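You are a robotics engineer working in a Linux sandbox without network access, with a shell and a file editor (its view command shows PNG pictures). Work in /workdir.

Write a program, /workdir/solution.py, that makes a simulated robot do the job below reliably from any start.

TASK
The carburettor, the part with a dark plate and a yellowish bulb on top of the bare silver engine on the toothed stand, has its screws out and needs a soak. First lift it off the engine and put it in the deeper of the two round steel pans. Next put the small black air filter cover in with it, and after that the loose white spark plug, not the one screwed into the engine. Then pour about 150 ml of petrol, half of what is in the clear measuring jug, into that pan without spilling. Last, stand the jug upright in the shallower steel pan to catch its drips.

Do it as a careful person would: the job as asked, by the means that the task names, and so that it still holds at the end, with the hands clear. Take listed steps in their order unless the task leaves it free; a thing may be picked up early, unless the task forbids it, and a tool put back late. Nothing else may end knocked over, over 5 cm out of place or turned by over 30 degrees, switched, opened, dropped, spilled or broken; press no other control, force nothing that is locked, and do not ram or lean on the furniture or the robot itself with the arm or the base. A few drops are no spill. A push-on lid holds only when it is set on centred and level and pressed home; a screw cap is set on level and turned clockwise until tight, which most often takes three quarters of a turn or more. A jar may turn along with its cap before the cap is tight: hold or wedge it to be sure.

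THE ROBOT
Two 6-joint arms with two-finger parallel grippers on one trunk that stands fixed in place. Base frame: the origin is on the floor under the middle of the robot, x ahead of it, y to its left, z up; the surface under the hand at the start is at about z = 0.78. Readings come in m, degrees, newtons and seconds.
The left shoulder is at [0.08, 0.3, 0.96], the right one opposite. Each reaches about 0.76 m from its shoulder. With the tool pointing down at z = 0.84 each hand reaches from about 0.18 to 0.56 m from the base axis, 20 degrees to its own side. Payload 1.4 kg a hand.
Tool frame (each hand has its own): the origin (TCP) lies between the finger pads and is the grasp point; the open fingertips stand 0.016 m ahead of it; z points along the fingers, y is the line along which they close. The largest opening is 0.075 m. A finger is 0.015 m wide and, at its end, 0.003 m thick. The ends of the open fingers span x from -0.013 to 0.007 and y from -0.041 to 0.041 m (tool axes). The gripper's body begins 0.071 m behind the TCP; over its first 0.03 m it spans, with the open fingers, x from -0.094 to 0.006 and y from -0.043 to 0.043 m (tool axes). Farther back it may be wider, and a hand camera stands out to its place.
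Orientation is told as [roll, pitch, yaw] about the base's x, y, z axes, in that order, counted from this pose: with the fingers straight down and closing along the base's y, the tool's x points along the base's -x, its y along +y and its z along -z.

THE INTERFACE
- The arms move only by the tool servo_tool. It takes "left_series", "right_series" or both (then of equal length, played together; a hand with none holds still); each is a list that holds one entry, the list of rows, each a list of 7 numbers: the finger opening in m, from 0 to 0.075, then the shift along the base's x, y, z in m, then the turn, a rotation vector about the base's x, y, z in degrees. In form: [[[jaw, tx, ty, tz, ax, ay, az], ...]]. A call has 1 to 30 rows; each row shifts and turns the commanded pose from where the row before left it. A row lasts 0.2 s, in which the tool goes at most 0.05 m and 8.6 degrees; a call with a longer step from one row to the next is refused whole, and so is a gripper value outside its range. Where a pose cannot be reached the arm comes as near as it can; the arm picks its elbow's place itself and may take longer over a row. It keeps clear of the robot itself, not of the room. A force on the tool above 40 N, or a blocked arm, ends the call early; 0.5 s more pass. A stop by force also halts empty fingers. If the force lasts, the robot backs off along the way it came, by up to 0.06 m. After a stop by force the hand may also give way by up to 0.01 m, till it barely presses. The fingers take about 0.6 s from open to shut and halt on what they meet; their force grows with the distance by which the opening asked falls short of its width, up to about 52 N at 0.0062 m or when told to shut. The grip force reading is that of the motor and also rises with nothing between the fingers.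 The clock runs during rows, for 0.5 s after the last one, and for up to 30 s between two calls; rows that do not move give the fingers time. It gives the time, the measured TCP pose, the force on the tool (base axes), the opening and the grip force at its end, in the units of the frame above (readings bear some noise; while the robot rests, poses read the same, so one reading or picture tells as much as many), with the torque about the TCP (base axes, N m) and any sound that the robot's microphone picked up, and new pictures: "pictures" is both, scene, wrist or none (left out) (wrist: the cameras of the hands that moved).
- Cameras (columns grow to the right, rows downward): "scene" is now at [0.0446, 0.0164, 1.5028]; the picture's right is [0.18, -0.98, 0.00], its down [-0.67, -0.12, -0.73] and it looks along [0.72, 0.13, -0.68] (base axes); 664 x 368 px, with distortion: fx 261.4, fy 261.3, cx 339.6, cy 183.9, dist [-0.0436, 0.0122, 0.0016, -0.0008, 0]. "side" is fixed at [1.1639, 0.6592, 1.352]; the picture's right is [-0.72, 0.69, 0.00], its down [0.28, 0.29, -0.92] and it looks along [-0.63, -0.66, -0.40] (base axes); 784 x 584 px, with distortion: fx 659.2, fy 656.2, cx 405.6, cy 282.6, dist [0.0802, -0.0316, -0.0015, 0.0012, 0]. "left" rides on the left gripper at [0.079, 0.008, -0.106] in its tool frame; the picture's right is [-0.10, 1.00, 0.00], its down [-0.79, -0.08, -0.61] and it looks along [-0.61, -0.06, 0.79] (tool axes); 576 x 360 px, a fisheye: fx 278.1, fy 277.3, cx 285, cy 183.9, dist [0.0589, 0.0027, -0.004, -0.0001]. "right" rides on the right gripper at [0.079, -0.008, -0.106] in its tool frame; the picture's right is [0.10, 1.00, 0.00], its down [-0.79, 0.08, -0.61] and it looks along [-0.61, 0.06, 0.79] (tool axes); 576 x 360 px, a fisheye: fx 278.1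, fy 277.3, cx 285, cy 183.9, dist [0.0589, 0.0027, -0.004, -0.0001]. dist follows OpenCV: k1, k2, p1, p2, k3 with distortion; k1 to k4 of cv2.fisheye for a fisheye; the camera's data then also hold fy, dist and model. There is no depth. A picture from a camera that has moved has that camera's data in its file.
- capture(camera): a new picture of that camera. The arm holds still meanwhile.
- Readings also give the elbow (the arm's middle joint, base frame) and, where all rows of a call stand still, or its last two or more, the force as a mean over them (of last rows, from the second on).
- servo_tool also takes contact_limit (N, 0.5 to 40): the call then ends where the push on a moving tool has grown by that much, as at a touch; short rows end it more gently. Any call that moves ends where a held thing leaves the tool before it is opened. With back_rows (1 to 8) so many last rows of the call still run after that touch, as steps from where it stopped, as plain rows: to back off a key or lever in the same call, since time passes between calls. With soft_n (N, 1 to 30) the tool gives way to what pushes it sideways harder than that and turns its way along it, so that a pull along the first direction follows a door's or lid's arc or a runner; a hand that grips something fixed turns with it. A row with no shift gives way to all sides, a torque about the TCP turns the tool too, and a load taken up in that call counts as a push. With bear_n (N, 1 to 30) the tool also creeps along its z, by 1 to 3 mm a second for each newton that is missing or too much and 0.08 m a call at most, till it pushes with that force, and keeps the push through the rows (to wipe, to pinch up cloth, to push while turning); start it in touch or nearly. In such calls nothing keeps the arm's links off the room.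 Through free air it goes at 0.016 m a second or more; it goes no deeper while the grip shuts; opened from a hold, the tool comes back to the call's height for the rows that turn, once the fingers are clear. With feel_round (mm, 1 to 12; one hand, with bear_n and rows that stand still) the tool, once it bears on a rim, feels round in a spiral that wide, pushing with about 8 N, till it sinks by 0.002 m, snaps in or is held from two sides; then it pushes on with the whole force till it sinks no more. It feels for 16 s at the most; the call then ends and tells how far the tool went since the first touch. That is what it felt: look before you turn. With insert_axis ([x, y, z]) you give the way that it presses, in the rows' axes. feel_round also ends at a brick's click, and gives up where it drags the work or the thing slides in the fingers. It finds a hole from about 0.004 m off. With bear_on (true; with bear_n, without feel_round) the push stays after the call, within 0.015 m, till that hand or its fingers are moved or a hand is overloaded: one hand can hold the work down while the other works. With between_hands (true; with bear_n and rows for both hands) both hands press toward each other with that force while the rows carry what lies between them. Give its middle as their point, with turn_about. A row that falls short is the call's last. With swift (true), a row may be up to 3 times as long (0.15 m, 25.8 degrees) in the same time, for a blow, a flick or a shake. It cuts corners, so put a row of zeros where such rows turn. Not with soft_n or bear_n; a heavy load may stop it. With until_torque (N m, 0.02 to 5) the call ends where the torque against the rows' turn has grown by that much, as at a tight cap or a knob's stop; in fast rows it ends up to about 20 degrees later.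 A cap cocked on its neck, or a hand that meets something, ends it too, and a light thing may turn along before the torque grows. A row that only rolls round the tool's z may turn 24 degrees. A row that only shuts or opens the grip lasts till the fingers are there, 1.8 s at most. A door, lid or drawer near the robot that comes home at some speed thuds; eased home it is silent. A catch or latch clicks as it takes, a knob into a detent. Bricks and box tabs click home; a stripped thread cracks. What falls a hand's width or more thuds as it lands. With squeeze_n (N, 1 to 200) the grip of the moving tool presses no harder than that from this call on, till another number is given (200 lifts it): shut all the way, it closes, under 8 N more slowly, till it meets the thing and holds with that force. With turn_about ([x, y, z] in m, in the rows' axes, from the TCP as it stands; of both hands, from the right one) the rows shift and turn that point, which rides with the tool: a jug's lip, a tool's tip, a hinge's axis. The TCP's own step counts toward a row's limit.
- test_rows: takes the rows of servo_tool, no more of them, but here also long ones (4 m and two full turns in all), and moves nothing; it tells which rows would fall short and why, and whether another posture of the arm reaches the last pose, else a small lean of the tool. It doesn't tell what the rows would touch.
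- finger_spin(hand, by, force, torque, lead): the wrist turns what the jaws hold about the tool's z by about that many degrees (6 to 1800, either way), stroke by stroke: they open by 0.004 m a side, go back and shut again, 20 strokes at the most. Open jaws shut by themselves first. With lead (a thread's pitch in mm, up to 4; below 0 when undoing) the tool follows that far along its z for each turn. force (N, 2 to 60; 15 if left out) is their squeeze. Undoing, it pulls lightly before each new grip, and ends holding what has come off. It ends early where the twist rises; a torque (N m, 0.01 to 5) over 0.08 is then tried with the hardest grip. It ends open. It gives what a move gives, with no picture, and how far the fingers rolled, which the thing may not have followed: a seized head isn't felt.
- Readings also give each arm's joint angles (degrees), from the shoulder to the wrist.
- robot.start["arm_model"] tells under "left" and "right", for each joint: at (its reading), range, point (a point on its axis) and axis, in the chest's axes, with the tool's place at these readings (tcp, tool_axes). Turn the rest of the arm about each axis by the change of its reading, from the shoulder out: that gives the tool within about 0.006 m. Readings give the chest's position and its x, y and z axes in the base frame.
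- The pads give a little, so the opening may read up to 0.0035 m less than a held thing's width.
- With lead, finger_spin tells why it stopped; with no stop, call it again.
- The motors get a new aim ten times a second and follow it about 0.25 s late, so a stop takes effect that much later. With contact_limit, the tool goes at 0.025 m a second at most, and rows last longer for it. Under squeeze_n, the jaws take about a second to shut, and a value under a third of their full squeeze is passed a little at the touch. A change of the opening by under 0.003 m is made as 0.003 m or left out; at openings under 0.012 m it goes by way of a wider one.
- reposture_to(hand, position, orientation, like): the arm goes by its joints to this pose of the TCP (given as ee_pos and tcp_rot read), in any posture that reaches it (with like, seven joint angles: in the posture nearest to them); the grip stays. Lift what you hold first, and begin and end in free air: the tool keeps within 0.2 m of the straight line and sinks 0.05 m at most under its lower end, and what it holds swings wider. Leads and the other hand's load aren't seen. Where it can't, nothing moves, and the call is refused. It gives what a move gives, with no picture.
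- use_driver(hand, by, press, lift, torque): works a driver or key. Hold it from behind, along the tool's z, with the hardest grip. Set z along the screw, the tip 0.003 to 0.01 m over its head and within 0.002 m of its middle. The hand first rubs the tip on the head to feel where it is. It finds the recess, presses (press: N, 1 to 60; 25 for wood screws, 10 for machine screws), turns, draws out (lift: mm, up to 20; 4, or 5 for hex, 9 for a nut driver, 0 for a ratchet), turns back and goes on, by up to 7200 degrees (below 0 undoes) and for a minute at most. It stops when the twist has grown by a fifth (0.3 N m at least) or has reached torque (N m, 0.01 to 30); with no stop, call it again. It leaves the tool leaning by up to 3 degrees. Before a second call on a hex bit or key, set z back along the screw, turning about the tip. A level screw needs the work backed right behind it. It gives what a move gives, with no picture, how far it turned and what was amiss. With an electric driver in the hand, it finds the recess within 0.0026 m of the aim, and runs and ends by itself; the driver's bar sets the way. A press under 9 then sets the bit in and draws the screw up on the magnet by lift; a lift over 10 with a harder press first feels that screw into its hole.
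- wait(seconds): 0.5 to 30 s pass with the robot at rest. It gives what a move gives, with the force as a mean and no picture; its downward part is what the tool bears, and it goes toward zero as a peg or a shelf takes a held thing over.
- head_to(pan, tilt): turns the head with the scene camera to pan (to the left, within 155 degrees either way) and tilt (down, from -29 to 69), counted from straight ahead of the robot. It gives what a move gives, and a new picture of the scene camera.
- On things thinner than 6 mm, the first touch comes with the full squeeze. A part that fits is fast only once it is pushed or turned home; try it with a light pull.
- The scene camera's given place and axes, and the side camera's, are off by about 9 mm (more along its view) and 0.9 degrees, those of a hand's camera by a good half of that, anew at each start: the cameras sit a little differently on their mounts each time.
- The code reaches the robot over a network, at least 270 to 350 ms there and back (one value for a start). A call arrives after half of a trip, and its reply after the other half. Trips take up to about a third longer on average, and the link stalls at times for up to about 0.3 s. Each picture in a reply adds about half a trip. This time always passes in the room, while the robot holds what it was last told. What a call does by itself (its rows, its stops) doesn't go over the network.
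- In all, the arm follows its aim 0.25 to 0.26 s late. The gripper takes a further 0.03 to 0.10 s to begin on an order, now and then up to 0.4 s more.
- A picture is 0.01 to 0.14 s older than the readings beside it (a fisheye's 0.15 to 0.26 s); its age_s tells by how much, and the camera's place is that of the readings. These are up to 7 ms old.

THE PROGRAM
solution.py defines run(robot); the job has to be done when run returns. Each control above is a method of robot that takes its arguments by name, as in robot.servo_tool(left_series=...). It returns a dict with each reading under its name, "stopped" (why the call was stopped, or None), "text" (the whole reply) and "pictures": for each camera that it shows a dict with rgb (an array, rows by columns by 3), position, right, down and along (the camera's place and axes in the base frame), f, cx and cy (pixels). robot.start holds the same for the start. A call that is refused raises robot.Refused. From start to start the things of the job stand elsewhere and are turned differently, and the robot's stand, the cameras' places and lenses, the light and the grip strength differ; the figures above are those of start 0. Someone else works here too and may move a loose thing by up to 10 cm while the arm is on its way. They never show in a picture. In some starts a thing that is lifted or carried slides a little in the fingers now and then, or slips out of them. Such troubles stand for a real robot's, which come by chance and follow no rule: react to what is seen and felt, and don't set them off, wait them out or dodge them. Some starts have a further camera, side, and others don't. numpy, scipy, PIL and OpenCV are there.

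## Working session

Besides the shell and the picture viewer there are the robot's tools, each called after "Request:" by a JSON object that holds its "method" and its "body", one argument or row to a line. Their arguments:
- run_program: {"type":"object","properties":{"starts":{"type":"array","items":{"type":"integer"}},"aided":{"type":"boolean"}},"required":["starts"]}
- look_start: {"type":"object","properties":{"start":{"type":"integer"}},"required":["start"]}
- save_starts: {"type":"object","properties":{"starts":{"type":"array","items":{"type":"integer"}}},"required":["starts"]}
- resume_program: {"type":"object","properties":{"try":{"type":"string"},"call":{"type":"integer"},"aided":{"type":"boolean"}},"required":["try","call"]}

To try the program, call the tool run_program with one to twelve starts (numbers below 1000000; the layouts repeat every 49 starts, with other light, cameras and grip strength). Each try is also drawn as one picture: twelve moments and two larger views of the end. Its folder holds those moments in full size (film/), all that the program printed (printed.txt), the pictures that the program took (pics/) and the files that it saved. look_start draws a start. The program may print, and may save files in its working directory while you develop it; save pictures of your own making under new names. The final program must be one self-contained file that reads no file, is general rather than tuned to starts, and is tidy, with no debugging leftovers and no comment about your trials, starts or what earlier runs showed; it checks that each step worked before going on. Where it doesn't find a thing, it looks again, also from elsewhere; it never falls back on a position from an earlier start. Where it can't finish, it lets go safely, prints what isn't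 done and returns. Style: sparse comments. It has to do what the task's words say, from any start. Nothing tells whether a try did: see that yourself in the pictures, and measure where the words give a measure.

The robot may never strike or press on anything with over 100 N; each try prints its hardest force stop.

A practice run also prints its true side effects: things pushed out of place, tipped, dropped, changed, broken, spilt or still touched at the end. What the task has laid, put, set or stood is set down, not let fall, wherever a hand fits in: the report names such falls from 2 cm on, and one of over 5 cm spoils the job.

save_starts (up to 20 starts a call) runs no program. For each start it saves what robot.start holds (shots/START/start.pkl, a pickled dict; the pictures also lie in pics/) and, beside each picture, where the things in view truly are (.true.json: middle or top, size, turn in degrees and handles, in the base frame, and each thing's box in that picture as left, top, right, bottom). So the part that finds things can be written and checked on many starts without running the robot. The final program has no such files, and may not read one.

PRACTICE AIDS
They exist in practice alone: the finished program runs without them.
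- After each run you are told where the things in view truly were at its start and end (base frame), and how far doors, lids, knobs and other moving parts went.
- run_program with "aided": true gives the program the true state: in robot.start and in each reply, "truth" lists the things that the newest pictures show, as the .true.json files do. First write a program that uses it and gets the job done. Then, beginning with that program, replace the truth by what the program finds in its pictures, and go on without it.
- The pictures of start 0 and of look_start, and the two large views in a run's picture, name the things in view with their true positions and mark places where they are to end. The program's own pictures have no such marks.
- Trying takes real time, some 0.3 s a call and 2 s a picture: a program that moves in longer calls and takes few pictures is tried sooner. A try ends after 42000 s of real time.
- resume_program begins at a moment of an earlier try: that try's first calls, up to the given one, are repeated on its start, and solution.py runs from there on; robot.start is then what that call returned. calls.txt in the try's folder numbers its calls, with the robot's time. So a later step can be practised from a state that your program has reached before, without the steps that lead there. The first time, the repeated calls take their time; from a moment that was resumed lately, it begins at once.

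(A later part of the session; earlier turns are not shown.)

Request:
{"method": "run_program", "body": {
  "starts": [392,393,394,395,397,399,400,401,403,404],
  "aided": false
}}

```text
start 392: the program ran to its end; ended at 817 s after 320 calls; force stops 0; side effects: none; picture: runs/031_start392/film.png
truly, at the start (base frame, m): carburettor middle [0.562, 0.174, 1.049], turned -125.0 degrees; steel wash tin middle [0.472, -0.097, 0.809], turned 101.0 degrees; air filter cover middle [0.556, 0.428, 0.793], turned 12.0 degrees; new spark plug middle [0.4, 0.284, 0.789], turned -90.0 degrees; measuring jug middle [0.541, -0.415, 0.852], turned -93.0 degrees; screw dish middle [0.785, -0.272, 0.801], turned -14.0 degrees; starter cup middle [0.541, 0.187, 0.982], turned to 0.0 degrees (shut 0.0, open 360.0); sprocket engine stand middle [0.557, 0.165, 0.85], turned -90.0 degrees; bare engine middle [0.556, 0.18, 0.985], turned -125.0 degrees; choke lever middle [0.533, 0.198, 1.059], turned to 0.0 degrees (shut 0.0, open 40.0); intake block middle [0.567, 0.159, 1.021], turned -125.0 degrees; stop switch wire middle [0.639, 0.237, 0.992]; primer bulb middle [0.549, 0.133, 1.046], slid to -0.0 (shut 0.0, open 0.006); throttle lever middle [0.581, 0.138, 1.046], turned to -0.0 degrees (shut 0.0, open 60.0); spark plug middle [0.621, 0.113, 0.97], turned -125.0 degrees; oily cotton rag middle [0.662, -0.638, 0.794]
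truly, at the end (base frame, m): carburettor middle [0.47, -0.091, 0.802], turned -175.0 degrees; steel wash tin middle [0.484, -0.094, 0.809], turned 91.0 degrees; air filter cover middle [0.463, -0.089, 0.834], turned 16.0 degrees; new spark plug middle [0.526, -0.104, 0.793], turned 77.0 degrees; measuring jug middle [0.784, -0.29, 0.866], turned -110.0 degrees; screw dish middle [0.785, -0.272, 0.801], turned -14.0 degrees
truly, parts that move: starter cup turns from 0 (shut) to 360 (open) degrees: 0 at the start, 0 to 0 on the way, 0 at the end; choke lever turns from 0 (shut) to 40 (open) degrees: 0 at the start, 0 to 0 on the way, 0 at the end; primer bulb slides from 0 (shut) to 6 (open) mm: -0 at the start, -0 to -0 on the way, -0 at the end; throttle lever turns from 0 (shut) to 60 (open) degrees: -0 at the start, -0 to -0 on the way, -0 at the end; toolbox hasp turns from 186 (shut) to 0 (open) degrees: -0 at the start, -0 to -0 on the way, -0 at the end
Done; poured about 160 of 297 ml.

start 393: the program ran to its end; ended at 894 s after 338 calls; force stops 0; side effects: none; picture: runs/031_start393/film.png
truly, at the start (base frame, m): carburettor middle [0.462, 0.124, 1.049], turned -125.0 degrees; steel wash tin middle [0.325, -0.183, 0.809], turned -19.0 degrees; air filter cover middle [0.42, 0.426, 0.793], turned 168.0 degrees; new spark plug middle [0.3, 0.234, 0.789], turned -90.0 degrees; measuring jug middle [0.501, -0.484, 0.852], turned -32.0 degrees; screw dish middle [0.71, -0.244, 0.801], turned 180.0 degrees; sprocket engine stand middle [0.457, 0.115, 0.85], turned -90.0 degrees; starter cup middle [0.441, 0.137, 0.982], turned to 0.0 degrees (shut 0.0, open 360.0); bare engine middle [0.456, 0.13, 0.985], turned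 -125.0 degrees; stop switch wire middle [0.539, 0.187, 0.992]; choke lever middle [0.433, 0.148, 1.059], turned to 0.0 degrees (shut 0.0, open 40.0); intake block middle [0.467, 0.109, 1.021], turned -125.0 degrees; primer bulb middle [0.449, 0.083, 1.046], slid to -0.0 (shut 0.0, open 0.006); spark plug middle [0.521, 0.063, 0.97], turned -125.0 degrees; oily cotton rag middle [0.562, -0.688, 0.794]
truly, at the end (base frame, m): carburettor middle [0.32, -0.183, 0.802], turned -170.0 degrees; steel wash tin middle [0.326, -0.183, 0.809], turned -18.0 degrees; air filter cover middle [0.31, -0.178, 0.834], turned 21.0 degrees; new spark plug middle [0.37, -0.198, 0.793], turned 131.0 degrees; measuring jug middle [0.715, -0.254, 0.866], turned -69.0 degrees; screw dish middle [0.71, -0.244, 0.801], turned -180.0 degrees; throttle lever middle [0.308, -0.222, 0.799], turned to -0.0 degrees (shut 0.0, open 60.0); primer bulb middle [0.282, -0.202, 0.799], slid to -0.0 (shut 0.0, open 0.006)
truly, parts that move: starter cup turns from 0 (shut) to 360 (open) degrees: 0 at the start, 0 to 0 on the way, 0 at the end; choke lever turns from 0 (shut) to 40 (open) degrees: 0 at the start, 0 to 0 on the way, 0 at the end; primer bulb slides from 0 (shut) to 6 (open) mm: -0 at the start, -0 to -0 on the way, -0 at the end; toolbox hasp turns from 186 (shut) to 0 (open) degrees: -0 at the start, -0 to -0 on the way, -0 at the end; throttle lever turns from 0 (shut) to 60 (open) degrees: -0 at the start, -0 to -0 on the way, -0 at the end
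Done; poured about 149 of 293 ml.

start 394: the program ran to its end; ended at 826 s after 306 calls; force stops 0; side effects: none; picture: runs/031_start394/film.png
truly, at the start (base frame, m): carburettor middle [0.512, 0.174, 1.049], turned -125.0 degrees; steel wash tin middle [0.382, -0.09, 0.809], turned -92.0 degrees; air filter cover middle [0.499, 0.374, 0.793], turned -127.0 degrees; new spark plug middle [0.35, 0.284, 0.789], turned -90.0 degrees; measuring jug middle [0.404, -0.453, 0.852], turned -67.0 degrees; screw dish middle [0.73, -0.204, 0.801], turned 52.0 degrees; starter cup middle [0.491, 0.187, 0.982], turned to 0.0 degrees (shut 0.0, open 360.0); sprocket engine stand middle [0.507, 0.165, 0.85], turned -90.0 degrees; bare engine middle [0.506, 0.18, 0.985], turned -125.0 degrees; choke lever middle [0.483, 0.198, 1.059], turned to 0.0 degrees (shut 0.0, open 40.0); intake block middle [0.517, 0.159, 1.021], turned -125.0 degrees; primer bulb middle [0.499, 0.133, 1.046], slid to -0.0 (shut 0.0, open 0.006); stop switch wire middle [0.589, 0.237, 0.992]; throttle lever middle [0.531, 0.138, 1.046], turned to -0.0 degrees (shut 0.0, open 60.0); spark plug middle [0.571, 0.113, 0.97], turned -125.0 degrees; oily cotton rag middle [0.612, -0.638, 0.794]
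truly, at the end (base frame, m): carburettor middle [0.378, -0.085, 0.802], turned -170.0 degrees; steel wash tin middle [0.385, -0.091, 0.809], turned -94.0 degrees; air filter cover middle [0.365, -0.081, 0.834], turned -162.0 degrees; new spark plug middle [0.427, -0.093, 0.792], turned 19.0 degrees; measuring jug middle [0.729, -0.213, 0.866], turned -77.0 degrees; screw dish middle [0.73, -0.204, 0.801], turned 53.0 degrees
truly, parts that move: starter cup turns from 0 (shut) to 360 (open) degrees: 0 at the start, 0 to 0 on the way, 0 at the end; choke lever turns from 0 (shut) to 40 (open) degrees: 0 at the start, 0 to 0.7 on the way, 0.7 at the end; primer bulb slides from 0 (shut) to 6 (open) mm: -0 at the start, -0 to -0 on the way, -0 at the end; throttle lever turns from 0 (shut) to 60 (open) degrees: -0 at the start, -0 to -0 on the way, -0 at the end; toolbox hasp turns from 186 (shut) to 0 (open) degrees: -0 at the start, -0 to -0 on the way, -0 at the end
Done; poured about 147 of 302 ml.

start 395: the program ran to its end; ended at 1222 s after 434 calls; force stops 0; side effects: wash tin was pushed out of place; picture: runs/031_start395/film.png
truly, at the start (base frame, m): carburettor middle [0.462, 0.174, 1.049], turned -125.0 degrees; steel wash tin middle [0.396, -0.132, 0.809], turned -92.0 degrees; air filter cover middle [0.48, 0.4, 0.793], turned -167.0 degrees; new spark plug middle [0.3, 0.284, 0.789], turned -90.0 degrees; measuring jug middle [0.498, -0.431, 0.852], turned -179.0 degrees; screw dish middle [0.643, -0.201, 0.801], turned 56.0 degrees; sprocket engine stand middle [0.457, 0.165, 0.85], turned -90.0 degrees; starter cup middle [0.441, 0.187, 0.982], turned to 0.0 degrees (shut 0.0, open 360.0); bare engine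 middle [0.456, 0.18, 0.985], turned -125.0 degrees; choke lever middle [0.433, 0.198, 1.059], turned to 0.0 degrees (shut 0.0, open 40.0); intake block middle [0.467, 0.159, 1.021], turned -125.0 degrees; stop switch wire middle [0.539, 0.237, 0.992]; primer bulb middle [0.449, 0.133, 1.046], slid to -0.0 (shut 0.0, open 0.006); throttle lever middle [0.481, 0.138, 1.046], turned to -0.0 degrees (shut 0.0, open 60.0); spark plug middle [0.521, 0.113, 0.97], turned -125.0 degrees; oily cotton rag middle [0.562, -0.638, 0.794]
truly, at the end (base frame, m): carburettor middle [0.356, -0.249, 0.802], turned -171.0 degrees; steel wash tin middle [0.36, -0.251, 0.809], turned -67.0 degrees; air filter cover middle [0.337, -0.263, 0.828], turned -161.0 degrees; new spark plug middle [0.413, -0.252, 0.793], turned 137.0 degrees; measuring jug middle [0.647, -0.214, 0.866], turned -66.0 degrees; screw dish middle [0.643, -0.201, 0.801], turned 56.0 degrees; throttle lever middle [0.344, -0.288, 0.799], turned to -0.0 degrees (shut 0.0, open 60.0); primer bulb middle [0.318, -0.268, 0.799], slid to -0.0 (shut 0.0, open 0.006); choke lever middle [0.354, -0.212, 0.812], turned to 0.1 degrees (shut 0.0, open 40.0); starter cup middle [0.441, 0.187, 0.982], turned to 0.0 degrees (shut 0.0, open 360.0); bare engine middle [0.456, 0.18, 0.985], turned -125.0 degrees
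truly, parts that move: starter cup turns from 0 (shut) to 360 (open) degrees: 0 at the start, 0 to 0 on the way, 0 at the end; choke lever turns from 0 (shut) to 40 (open) degrees: 0 at the start, 0 to 0.1 on the way, 0.1 at the end; primer bulb slides from 0 (shut) to 6 (open) mm: -0 at the start, -0 to -0 on the way, -0 at the end; throttle lever turns from 0 (shut) to 60 (open) degrees: -0 at the start, -0 to -0 on the way, -0 at the end; toolbox hasp turns from 186 (shut) to 0 (open) degrees: -0 at the start, -0 to -0 on the way, -0 at the end
Trouble: stopped in row 7 (left hand): the held thing left the tool; the commanded pose is now the measured one
Trouble: stopped in row 10 (right hand): the held thing left the tool; the commanded pose is now the measured one
Done; poured about 150 of 300 ml.

start 397: the program ran to its end; ended at 1105 s after 390 calls; force stops 0; side effects: new spark plug was let fall 2 cm into its place; picture: runs/031_start397/film.png
truly, at the start (base frame, m): carburettor middle [0.462, 0.174, 1.049], turned -125.0 degrees; steel wash tin middle [0.471, -0.16, 0.809], turned 21.0 degrees; air filter cover middle [0.405, 0.387, 0.793], turned 32.0 degrees; new spark plug middle [0.3, 0.284, 0.789], turned -90.0 degrees; measuring jug middle [0.394, -0.436, 0.852], turned -19.0 degrees; screw dish middle [0.665, -0.251, 0.801], turned 0.0 degrees; sprocket engine stand middle [0.457, 0.165, 0.85], turned -90.0 degrees; starter cup middle [0.441, 0.187, 0.982], turned to 0.0 degrees (shut 0.0, open 360.0); bare engine middle [0.456, 0.18, 0.985], turned -125.0 degrees; choke lever middle [0.433, 0.198, 1.059], turned to 0.0 degrees (shut 0.0, open 40.0); intake block middle [0.467, 0.159, 1.021], turned -125.0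 degrees; stop switch wire middle [0.539, 0.237, 0.992]; primer bulb middle [0.449, 0.133, 1.046], slid to -0.0 (shut 0.0, open 0.006); throttle lever middle [0.481, 0.138, 1.046], turned to -0.0 degrees (shut 0.0, open 60.0); spark plug middle [0.521, 0.113, 0.97], turned -125.0 degrees; oily cotton rag middle [0.562, -0.638, 0.794]
truly, at the end (base frame, m): carburettor middle [0.464, -0.156, 0.802], turned -159.0 degrees; steel wash tin middle [0.472, -0.16, 0.809], turned 22.0 degrees; air filter cover middle [0.454, -0.154, 0.834], turned 39.0 degrees; new spark plug middle [0.524, -0.178, 0.792], turned -58.0 degrees; measuring jug middle [0.67, -0.264, 0.866], turned -72.0 degrees; screw dish middle [0.665, -0.251, 0.801], turned 0.0 degrees; starter cup middle [0.441, 0.187, 0.982], turned to 0.0 degrees (shut 0.0, open 360.0); bare engine middle [0.456, 0.18, 0.985], turned -125.0 degrees
truly, parts that move: starter cup turns from 0 (shut) to 360 (open) degrees: 0 at the start, 0 to 0 on the way, 0 at the end; choke lever turns from 0 (shut) to 40 (open) degrees: 0 at the start, 0 to 0 on the way, 0 at the end; primer bulb slides from 0 (shut) to 6 (open) mm: -0 at the start, -0 to -0 on the way, -0 at the end; throttle lever turns from 0 (shut) to 60 (open) degrees: -0 at the start, -0 to -0 on the way, -0 at the end; toolbox hasp turns from 186 (shut) to 0 (open) degrees: -0 at the start, -0 to -0 on the way, -0 at the end
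Trouble: stopped in row 7 (left hand): the held thing left the tool; the commanded pose is now the measured one
Done; poured about 162 of 296 ml.

start 399: the program ran to its end; ended at 883 s after 351 calls; force stops 0; side effects: none; picture: runs/031_start399/film.png
truly, at the start (base frame, m): carburettor middle [0.462, 0.124, 1.049], turned -125.0 degrees; steel wash tin middle [0.45, -0.125, 0.809], turned -122.0 degrees; air filter cover middle [0.447, 0.375, 0.793], turned -149.0 degrees; new spark plug middle [0.3, 0.234, 0.789], turned -90.0 degrees; measuring jug middle [0.471, -0.358, 0.852], turned 113.0 degrees; screw dish middle [0.68, -0.25, 0.801], turned -6.0 degrees; sprocket engine stand middle [0.457, 0.115, 0.85], turned -90.0 degrees; starter cup middle [0.441, 0.137, 0.982], turned to 0.0 degrees (shut 0.0, open 360.0); bare engine middle [0.456, 0.13, 0.985], turned -125.0 degrees; stop switch wire middle [0.539, 0.187, 0.992]; choke lever middle [0.433, 0.148, 1.059], turned to 0.0 degrees (shut 0.0, open 40.0); intake block middle [0.467, 0.109, 1.021], turned -125.0 degrees; primer bulb middle [0.449, 0.083, 1.046], slid to -0.0 (shut 0.0, open 0.006); spark plug middle [0.521, 0.063, 0.97], turned -125.0 degrees; throttle lever middle [0.481, 0.088, 1.046], turned to -0.0 degrees (shut 0.0, open 60.0)
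truly, at the end (base frame, m): carburettor middle [0.445, -0.126, 0.802], turned -149.0 degrees; steel wash tin middle [0.452, -0.124, 0.809], turned -122.0 degrees; air filter cover middle [0.44, -0.132, 0.834], turned -139.0 degrees; new spark plug middle [0.489, -0.108, 0.793], turned 66.0 degrees; measuring jug middle [0.687, -0.261, 0.866], turned -73.0 degrees; screw dish middle [0.68, -0.25, 0.801], turned -6.0 degrees
truly, parts that move: starter cup turns from 0 (shut) to 360 (open) degrees: 0 at the start, 0 to 0 on the way, 0 at the end; choke lever turns from 0 (shut) to 40 (open) degrees: 0 at the start, 0 to 0 on the way, 0 at the end; primer bulb slides from 0 (shut) to 6 (open) mm: -0 at the start, -0 to -0 on the way, -0 at the end; throttle lever turns from 0 (shut) to 60 (open) degrees: -0 at the start, -0 to -0 on the way, -0 at the end; toolbox hasp turns from 186 (shut) to 0 (open) degrees: -0 at the start, -0 to -0 on the way, -0 at the end
Done; poured about 140 of 307 ml.

start 400: the program ran to its end; ended at 1039 s after 403 calls; force stops 1, the hardest at 40 N; side effects: none; picture: runs/031_start400/film.png
truly, at the start (base frame, m): carburettor middle [0.512, 0.174, 1.049], turned -125.0 degrees; steel wash tin middle [0.42, -0.087, 0.809], turned -116.0 degrees; air filter cover middle [0.55, 0.378, 0.793], turned -173.0 degrees; new spark plug middle [0.35, 0.284, 0.789], turned -90.0 degrees; measuring jug middle [0.554, -0.404, 0.852], turned 26.0 degrees; screw dish middle [0.675, -0.128, 0.801], turned -138.0 degrees; starter cup middle [0.491, 0.187, 0.982], turned to 0.0 degrees (shut 0.0, open 360.0); sprocket engine stand middle [0.507, 0.165, 0.85], turned -90.0 degrees; bare engine middle [0.506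, 0.18, 0.985], turned -125.0 degrees; choke lever middle [0.483, 0.198, 1.059], turned to 0.0 degrees (shut 0.0, open 40.0); intake block middle [0.517, 0.159, 1.021], turned -125.0 degrees; primer bulb middle [0.499, 0.133, 1.046], slid to -0.0 (shut 0.0, open 0.006); stop switch wire middle [0.589, 0.237, 0.992]; throttle lever middle [0.531, 0.138, 1.046], turned to -0.0 degrees (shut 0.0, open 60.0); spark plug middle [0.571, 0.113, 0.97], turned -125.0 degrees; oily cotton rag middle [0.612, -0.638, 0.794]
truly, at the end (base frame, m): carburettor middle [0.413, -0.083, 0.802], turned -160.0 degrees; steel wash tin middle [0.423, -0.086, 0.809], turned -116.0 degrees; air filter cover middle [0.408, -0.083, 0.834], turned -155.0 degrees; new spark plug middle [0.466, -0.076, 0.793], turned 67.0 degrees; measuring jug middle [0.683, -0.139, 0.866], turned -70.0 degrees; screw dish middle [0.675, -0.128, 0.801], turned -138.0 degrees
truly, parts that move: starter cup turns from 0 (shut) to 360 (open) degrees: 0 at the start, 0 to 0 on the way, 0 at the end; choke lever turns from 0 (shut) to 40 (open) degrees: 0 at the start, 0 to 0 on the way, 0 at the end; primer bulb slides from 0 (shut) to 6 (open) mm: -0 at the start, -0 to -0 on the way, -0 at the end; throttle lever turns from 0 (shut) to 60 (open) degrees: -0 at the start, -0 to -0 on the way, -0 at the end; toolbox hasp turns from 186 (shut) to 0 (open) degrees: -0 at the start, -0 to -0 on the way, -0 at the end
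Trouble: stopped in row 1 (left hand): the force on the tool passed its limit at 40 N (the readings are from after the stop); the commanded pose is now the measured one
Done; poured about 150 of 304 ml.

start 401: the program ran to its end; ended at 919 s after 354 calls; force stops 0; side effects: none; picture: runs/031_start401/film.png
truly, at the start (base frame, m): carburettor middle [0.512, 0.174, 1.049], turned -125.0 degrees; steel wash tin middle [0.416, -0.138, 0.809], turned 0.0 degrees; air filter cover middle [0.393, 0.407, 0.793], turned 39.0 degrees; new spark plug middle [0.35, 0.284, 0.789], turned -90.0 degrees; measuring jug middle [0.516, -0.391, 0.852], turned 116.0 degrees; screw dish middle [0.714, -0.262, 0.801], turned 73.0 degrees; starter cup middle [0.491, 0.187, 0.982], turned to 0.0 degrees (shut 0.0, open 360.0); sprocket engine stand middle [0.507, 0.165, 0.85], turned -90.0 degrees; bare engine middle [0.506, 0.18, 0.985], turned -125.0 degrees; choke lever middle [0.483, 0.198, 1.059], turned to 0.0 degrees (shut 0.0, open 40.0); intake block middle [0.517, 0.159, 1.021], turned -125.0 degrees; primer bulb middle [0.499, 0.133, 1.046], slid to -0.0 (shut 0.0, open 0.006); stop switch wire middle [0.589, 0.237, 0.992]; throttle lever middle [0.531, 0.138, 1.046], turned to -0.0 degrees (shut 0.0, open 60.0); spark plug middle [0.571, 0.113, 0.97], turned -125.0 degrees; oily cotton rag middle [0.612, -0.638, 0.794]
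truly, at the end (base frame, m): carburettor middle [0.409, -0.135, 0.802], turned -164.0 degrees; steel wash tin middle [0.417, -0.138, 0.809], turned 0.0 degrees; air filter cover middle [0.398, -0.128, 0.834], turned 20.0 degrees; new spark plug middle [0.456, -0.166, 0.793], turned 1.0 degrees; measuring jug middle [0.72, -0.277, 0.866], turned -71.0 degrees; screw dish middle [0.714, -0.262, 0.801], turned 73.0 degrees
truly, parts that move: starter cup turns from 0 (shut) to 360 (open) degrees: 0 at the start, 0 to 0 on the way, 0 at the end; choke lever turns from 0 (shut) to 40 (open) degrees: 0 at the start, 0 to 0 on the way, 0 at the end; primer bulb slides from 0 (shut) to 6 (open) mm: -0 at the start, -0 to -0 on the way, -0 at the end; throttle lever turns from 0 (shut) to 60 (open) degrees: -0 at the start, -0 to -0 on the way, -0 at the end
Done; poured about 152 of 303 ml.

start 403: the program ran to its end; ended at 2330 s after 693 calls; force stops 0; side effects: jug tipped; spilled 297 ml or g; something was spilt; picture: runs/031_start403/film.png
truly, at the start (base frame, m): carburettor middle [0.512, 0.174, 1.049], turned -125.0 degrees; steel wash tin middle [0.411, -0.13, 0.809], turned 134.0 degrees; air filter cover middle [0.518, 0.405, 0.793], turned 162.0 degrees; new spark plug middle [0.35, 0.284, 0.789], turned -90.0 degrees; measuring jug middle [0.478, -0.408, 0.852], turned 1.0 degrees; screw dish middle [0.728, -0.109, 0.801], turned -175.0 degrees; starter cup middle [0.491, 0.187, 0.982], turned to 0.0 degrees (shut 0.0, open 360.0); sprocket engine stand middle [0.507, 0.165, 0.85], turned -90.0 degrees; bare engine middle [0.506, 0.18, 0.985], turned -125.0 degrees; choke lever middle [0.483, 0.198, 1.059], turned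 to 0.0 degrees (shut 0.0, open 40.0); intake block middle [0.517, 0.159, 1.021], turned -125.0 degrees; primer bulb middle [0.499, 0.133, 1.046], slid to -0.0 (shut 0.0, open 0.006); stop switch wire middle [0.589, 0.237, 0.992]; throttle lever middle [0.531, 0.138, 1.046], turned to -0.0 degrees (shut 0.0, open 60.0); spark plug middle [0.571, 0.113, 0.97], turned -125.0 degrees
truly, at the end (base frame, m): carburettor middle [0.406, -0.126, 0.802], turned -171.0 degrees; steel wash tin middle [0.412, -0.132, 0.809], turned 133.0 degrees; air filter cover middle [0.396, -0.12, 0.834], turned 18.0 degrees; new spark plug middle [0.435, -0.175, 0.792], turned 4.0 degrees; measuring jug middle [0.408, -0.552, 0.828], turned -59.0 degrees; screw dish middle [0.728, -0.109, 0.801], turned -175.0 degrees
truly, parts that move: starter cup turns from 0 (shut) to 360 (open) degrees: 0 at the start, 0 to 0 on the way, 0 at the end; choke lever turns from 0 (shut) to 40 (open) degrees: 0 at the start, 0 to 0 on the way, 0 at the end; primer bulb slides from 0 (shut) to 6 (open) mm: -0 at the start, -0 to -0 on the way, -0 at the end; throttle lever turns from 0 (shut) to 60 (open) degrees: -0 at the start, -0 to -0 on the way, -0 at the end; toolbox hasp turns from 186 (shut) to 0 (open) degrees: -0 at the start, -0 to -0 on the way, -0 at the end
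Trouble: the measuring jug is nowhere to be seen
Trouble: the measuring jug is nowhere to be seen
Trouble: the measuring jug is nowhere to be seen
Trouble: the measuring jug is nowhere to be seen
Trouble: the jug's handle is out of reach
Not done (the jug's handle is out of reach): pour the petrol; stand the jug in the shallow pan

start 404: the program ran to its end; ended at 944 s after 374 calls; force stops 0; side effects: none; picture: runs/031_start404/film.png
truly, at the start (base frame, m): carburettor middle [0.512, 0.174, 1.049], turned -125.0 degrees; steel wash tin middle [0.434, -0.079, 0.809], turned 11.0 degrees; air filter cover middle [0.45, 0.338, 0.793], turned -102.0 degrees; new spark plug middle [0.35, 0.284, 0.789], turned -90.0 degrees; measuring jug middle [0.444, -0.265, 0.852], turned 173.0 degrees; screw dish middle [0.648, -0.107, 0.801], turned -76.0 degrees; starter cup middle [0.491, 0.187, 0.982], turned to 0.0 degrees (shut 0.0, open 360.0); sprocket engine stand middle [0.507, 0.165, 0.85], turned -90.0 degrees; bare engine middle [0.506, 0.18, 0.985], turned -125.0 degrees; choke lever middle [0.483, 0.198, 1.059], turned to 0.0 degrees (shut 0.0, open 40.0); intake block middle [0.517, 0.159, 1.021], turned -125.0 degrees; primer bulb middle [0.499, 0.133, 1.046], slid to -0.0 (shut 0.0, open 0.006); stop switch wire middle [0.589, 0.237, 0.992]; throttle lever middle [0.531, 0.138, 1.046], turned to -0.0 degrees (shut 0.0, open 60.0); spark plug middle [0.571, 0.113, 0.97], turned -125.0 degrees
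truly, at the end (base frame, m): carburettor middle [0.429, -0.078, 0.802], turned -156.0 degrees; steel wash tin middle [0.436, -0.079, 0.809], turned 11.0 degrees; air filter cover middle [0.421, -0.082, 0.834], turned -158.0 degrees; new spark plug middle [0.483, -0.072, 0.793], turned -178.0 degrees; measuring jug middle [0.654, -0.118, 0.866], turned -57.0 degrees; screw dish middle [0.648, -0.107, 0.801], turned -76.0 degrees
truly, parts that move: starter cup turns from 0 (shut) to 360 (open) degrees: 0 at the start, 0 to 0 on the way, 0 at the end; choke lever turns from 0 (shut) to 40 (open) degrees: 0 at the start, 0 to 2.1 on the way, 2.1 at the end; primer bulb slides from 0 (shut) to 6 (open) mm: -0 at the start, -0 to -0 on the way, -0 at the end; throttle lever turns from 0 (shut) to 60 (open) degrees: -0 at the start, -0 to -0 on the way, -0 at the end; toolbox hasp turns from 186 (shut) to 0 (open) degrees: -0 at the start, -0 to -0 on the way, -0 at the end
Done; poured about 146 of 302 ml.
```

```bash
cd /workdir; ls runs | tail -25; ls runs/031_start403 runs/031_start403/film; cat runs/031_start403/printed.txt; wc -l runs/031_start403/calls.txt
```

```text
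027_start45
027_start46
027_start47
027_start48
028_start43
030_start347
030_start349
030_start353
030_start358
030_start360
030_start361
030_start371
030_start378
030_start386
030_start390
031_start392
031_start393
031_start394
031_start395
031_start397
031_start399
031_start400
031_start401
031_start403
031_start404
runs/031_start403:
calls.txt
film
film.png
pics
printed.txt
solution.py

runs/031_start403/film:
00_0s.png
01_135s.png
02_254s.png
03_485s.png
04_743s.png
05_918s.png
06_1275s.png
07_1485s.png
08_1665s.png
09_1909s.png
10_2045s.png
11_2330s.png
Trouble: the measuring jug is nowhere to be seen
Trouble: the measuring jug is nowhere to be seen
Trouble: the measuring jug is nowhere to be seen
Trouble: the measuring jug is nowhere to be seen
Trouble: the jug's handle is out of reach
Not done (the jug's handle is out of reach): pour the petrol; stand the jug in the shallow pan
693 runs/031_start403/calls.txt
```

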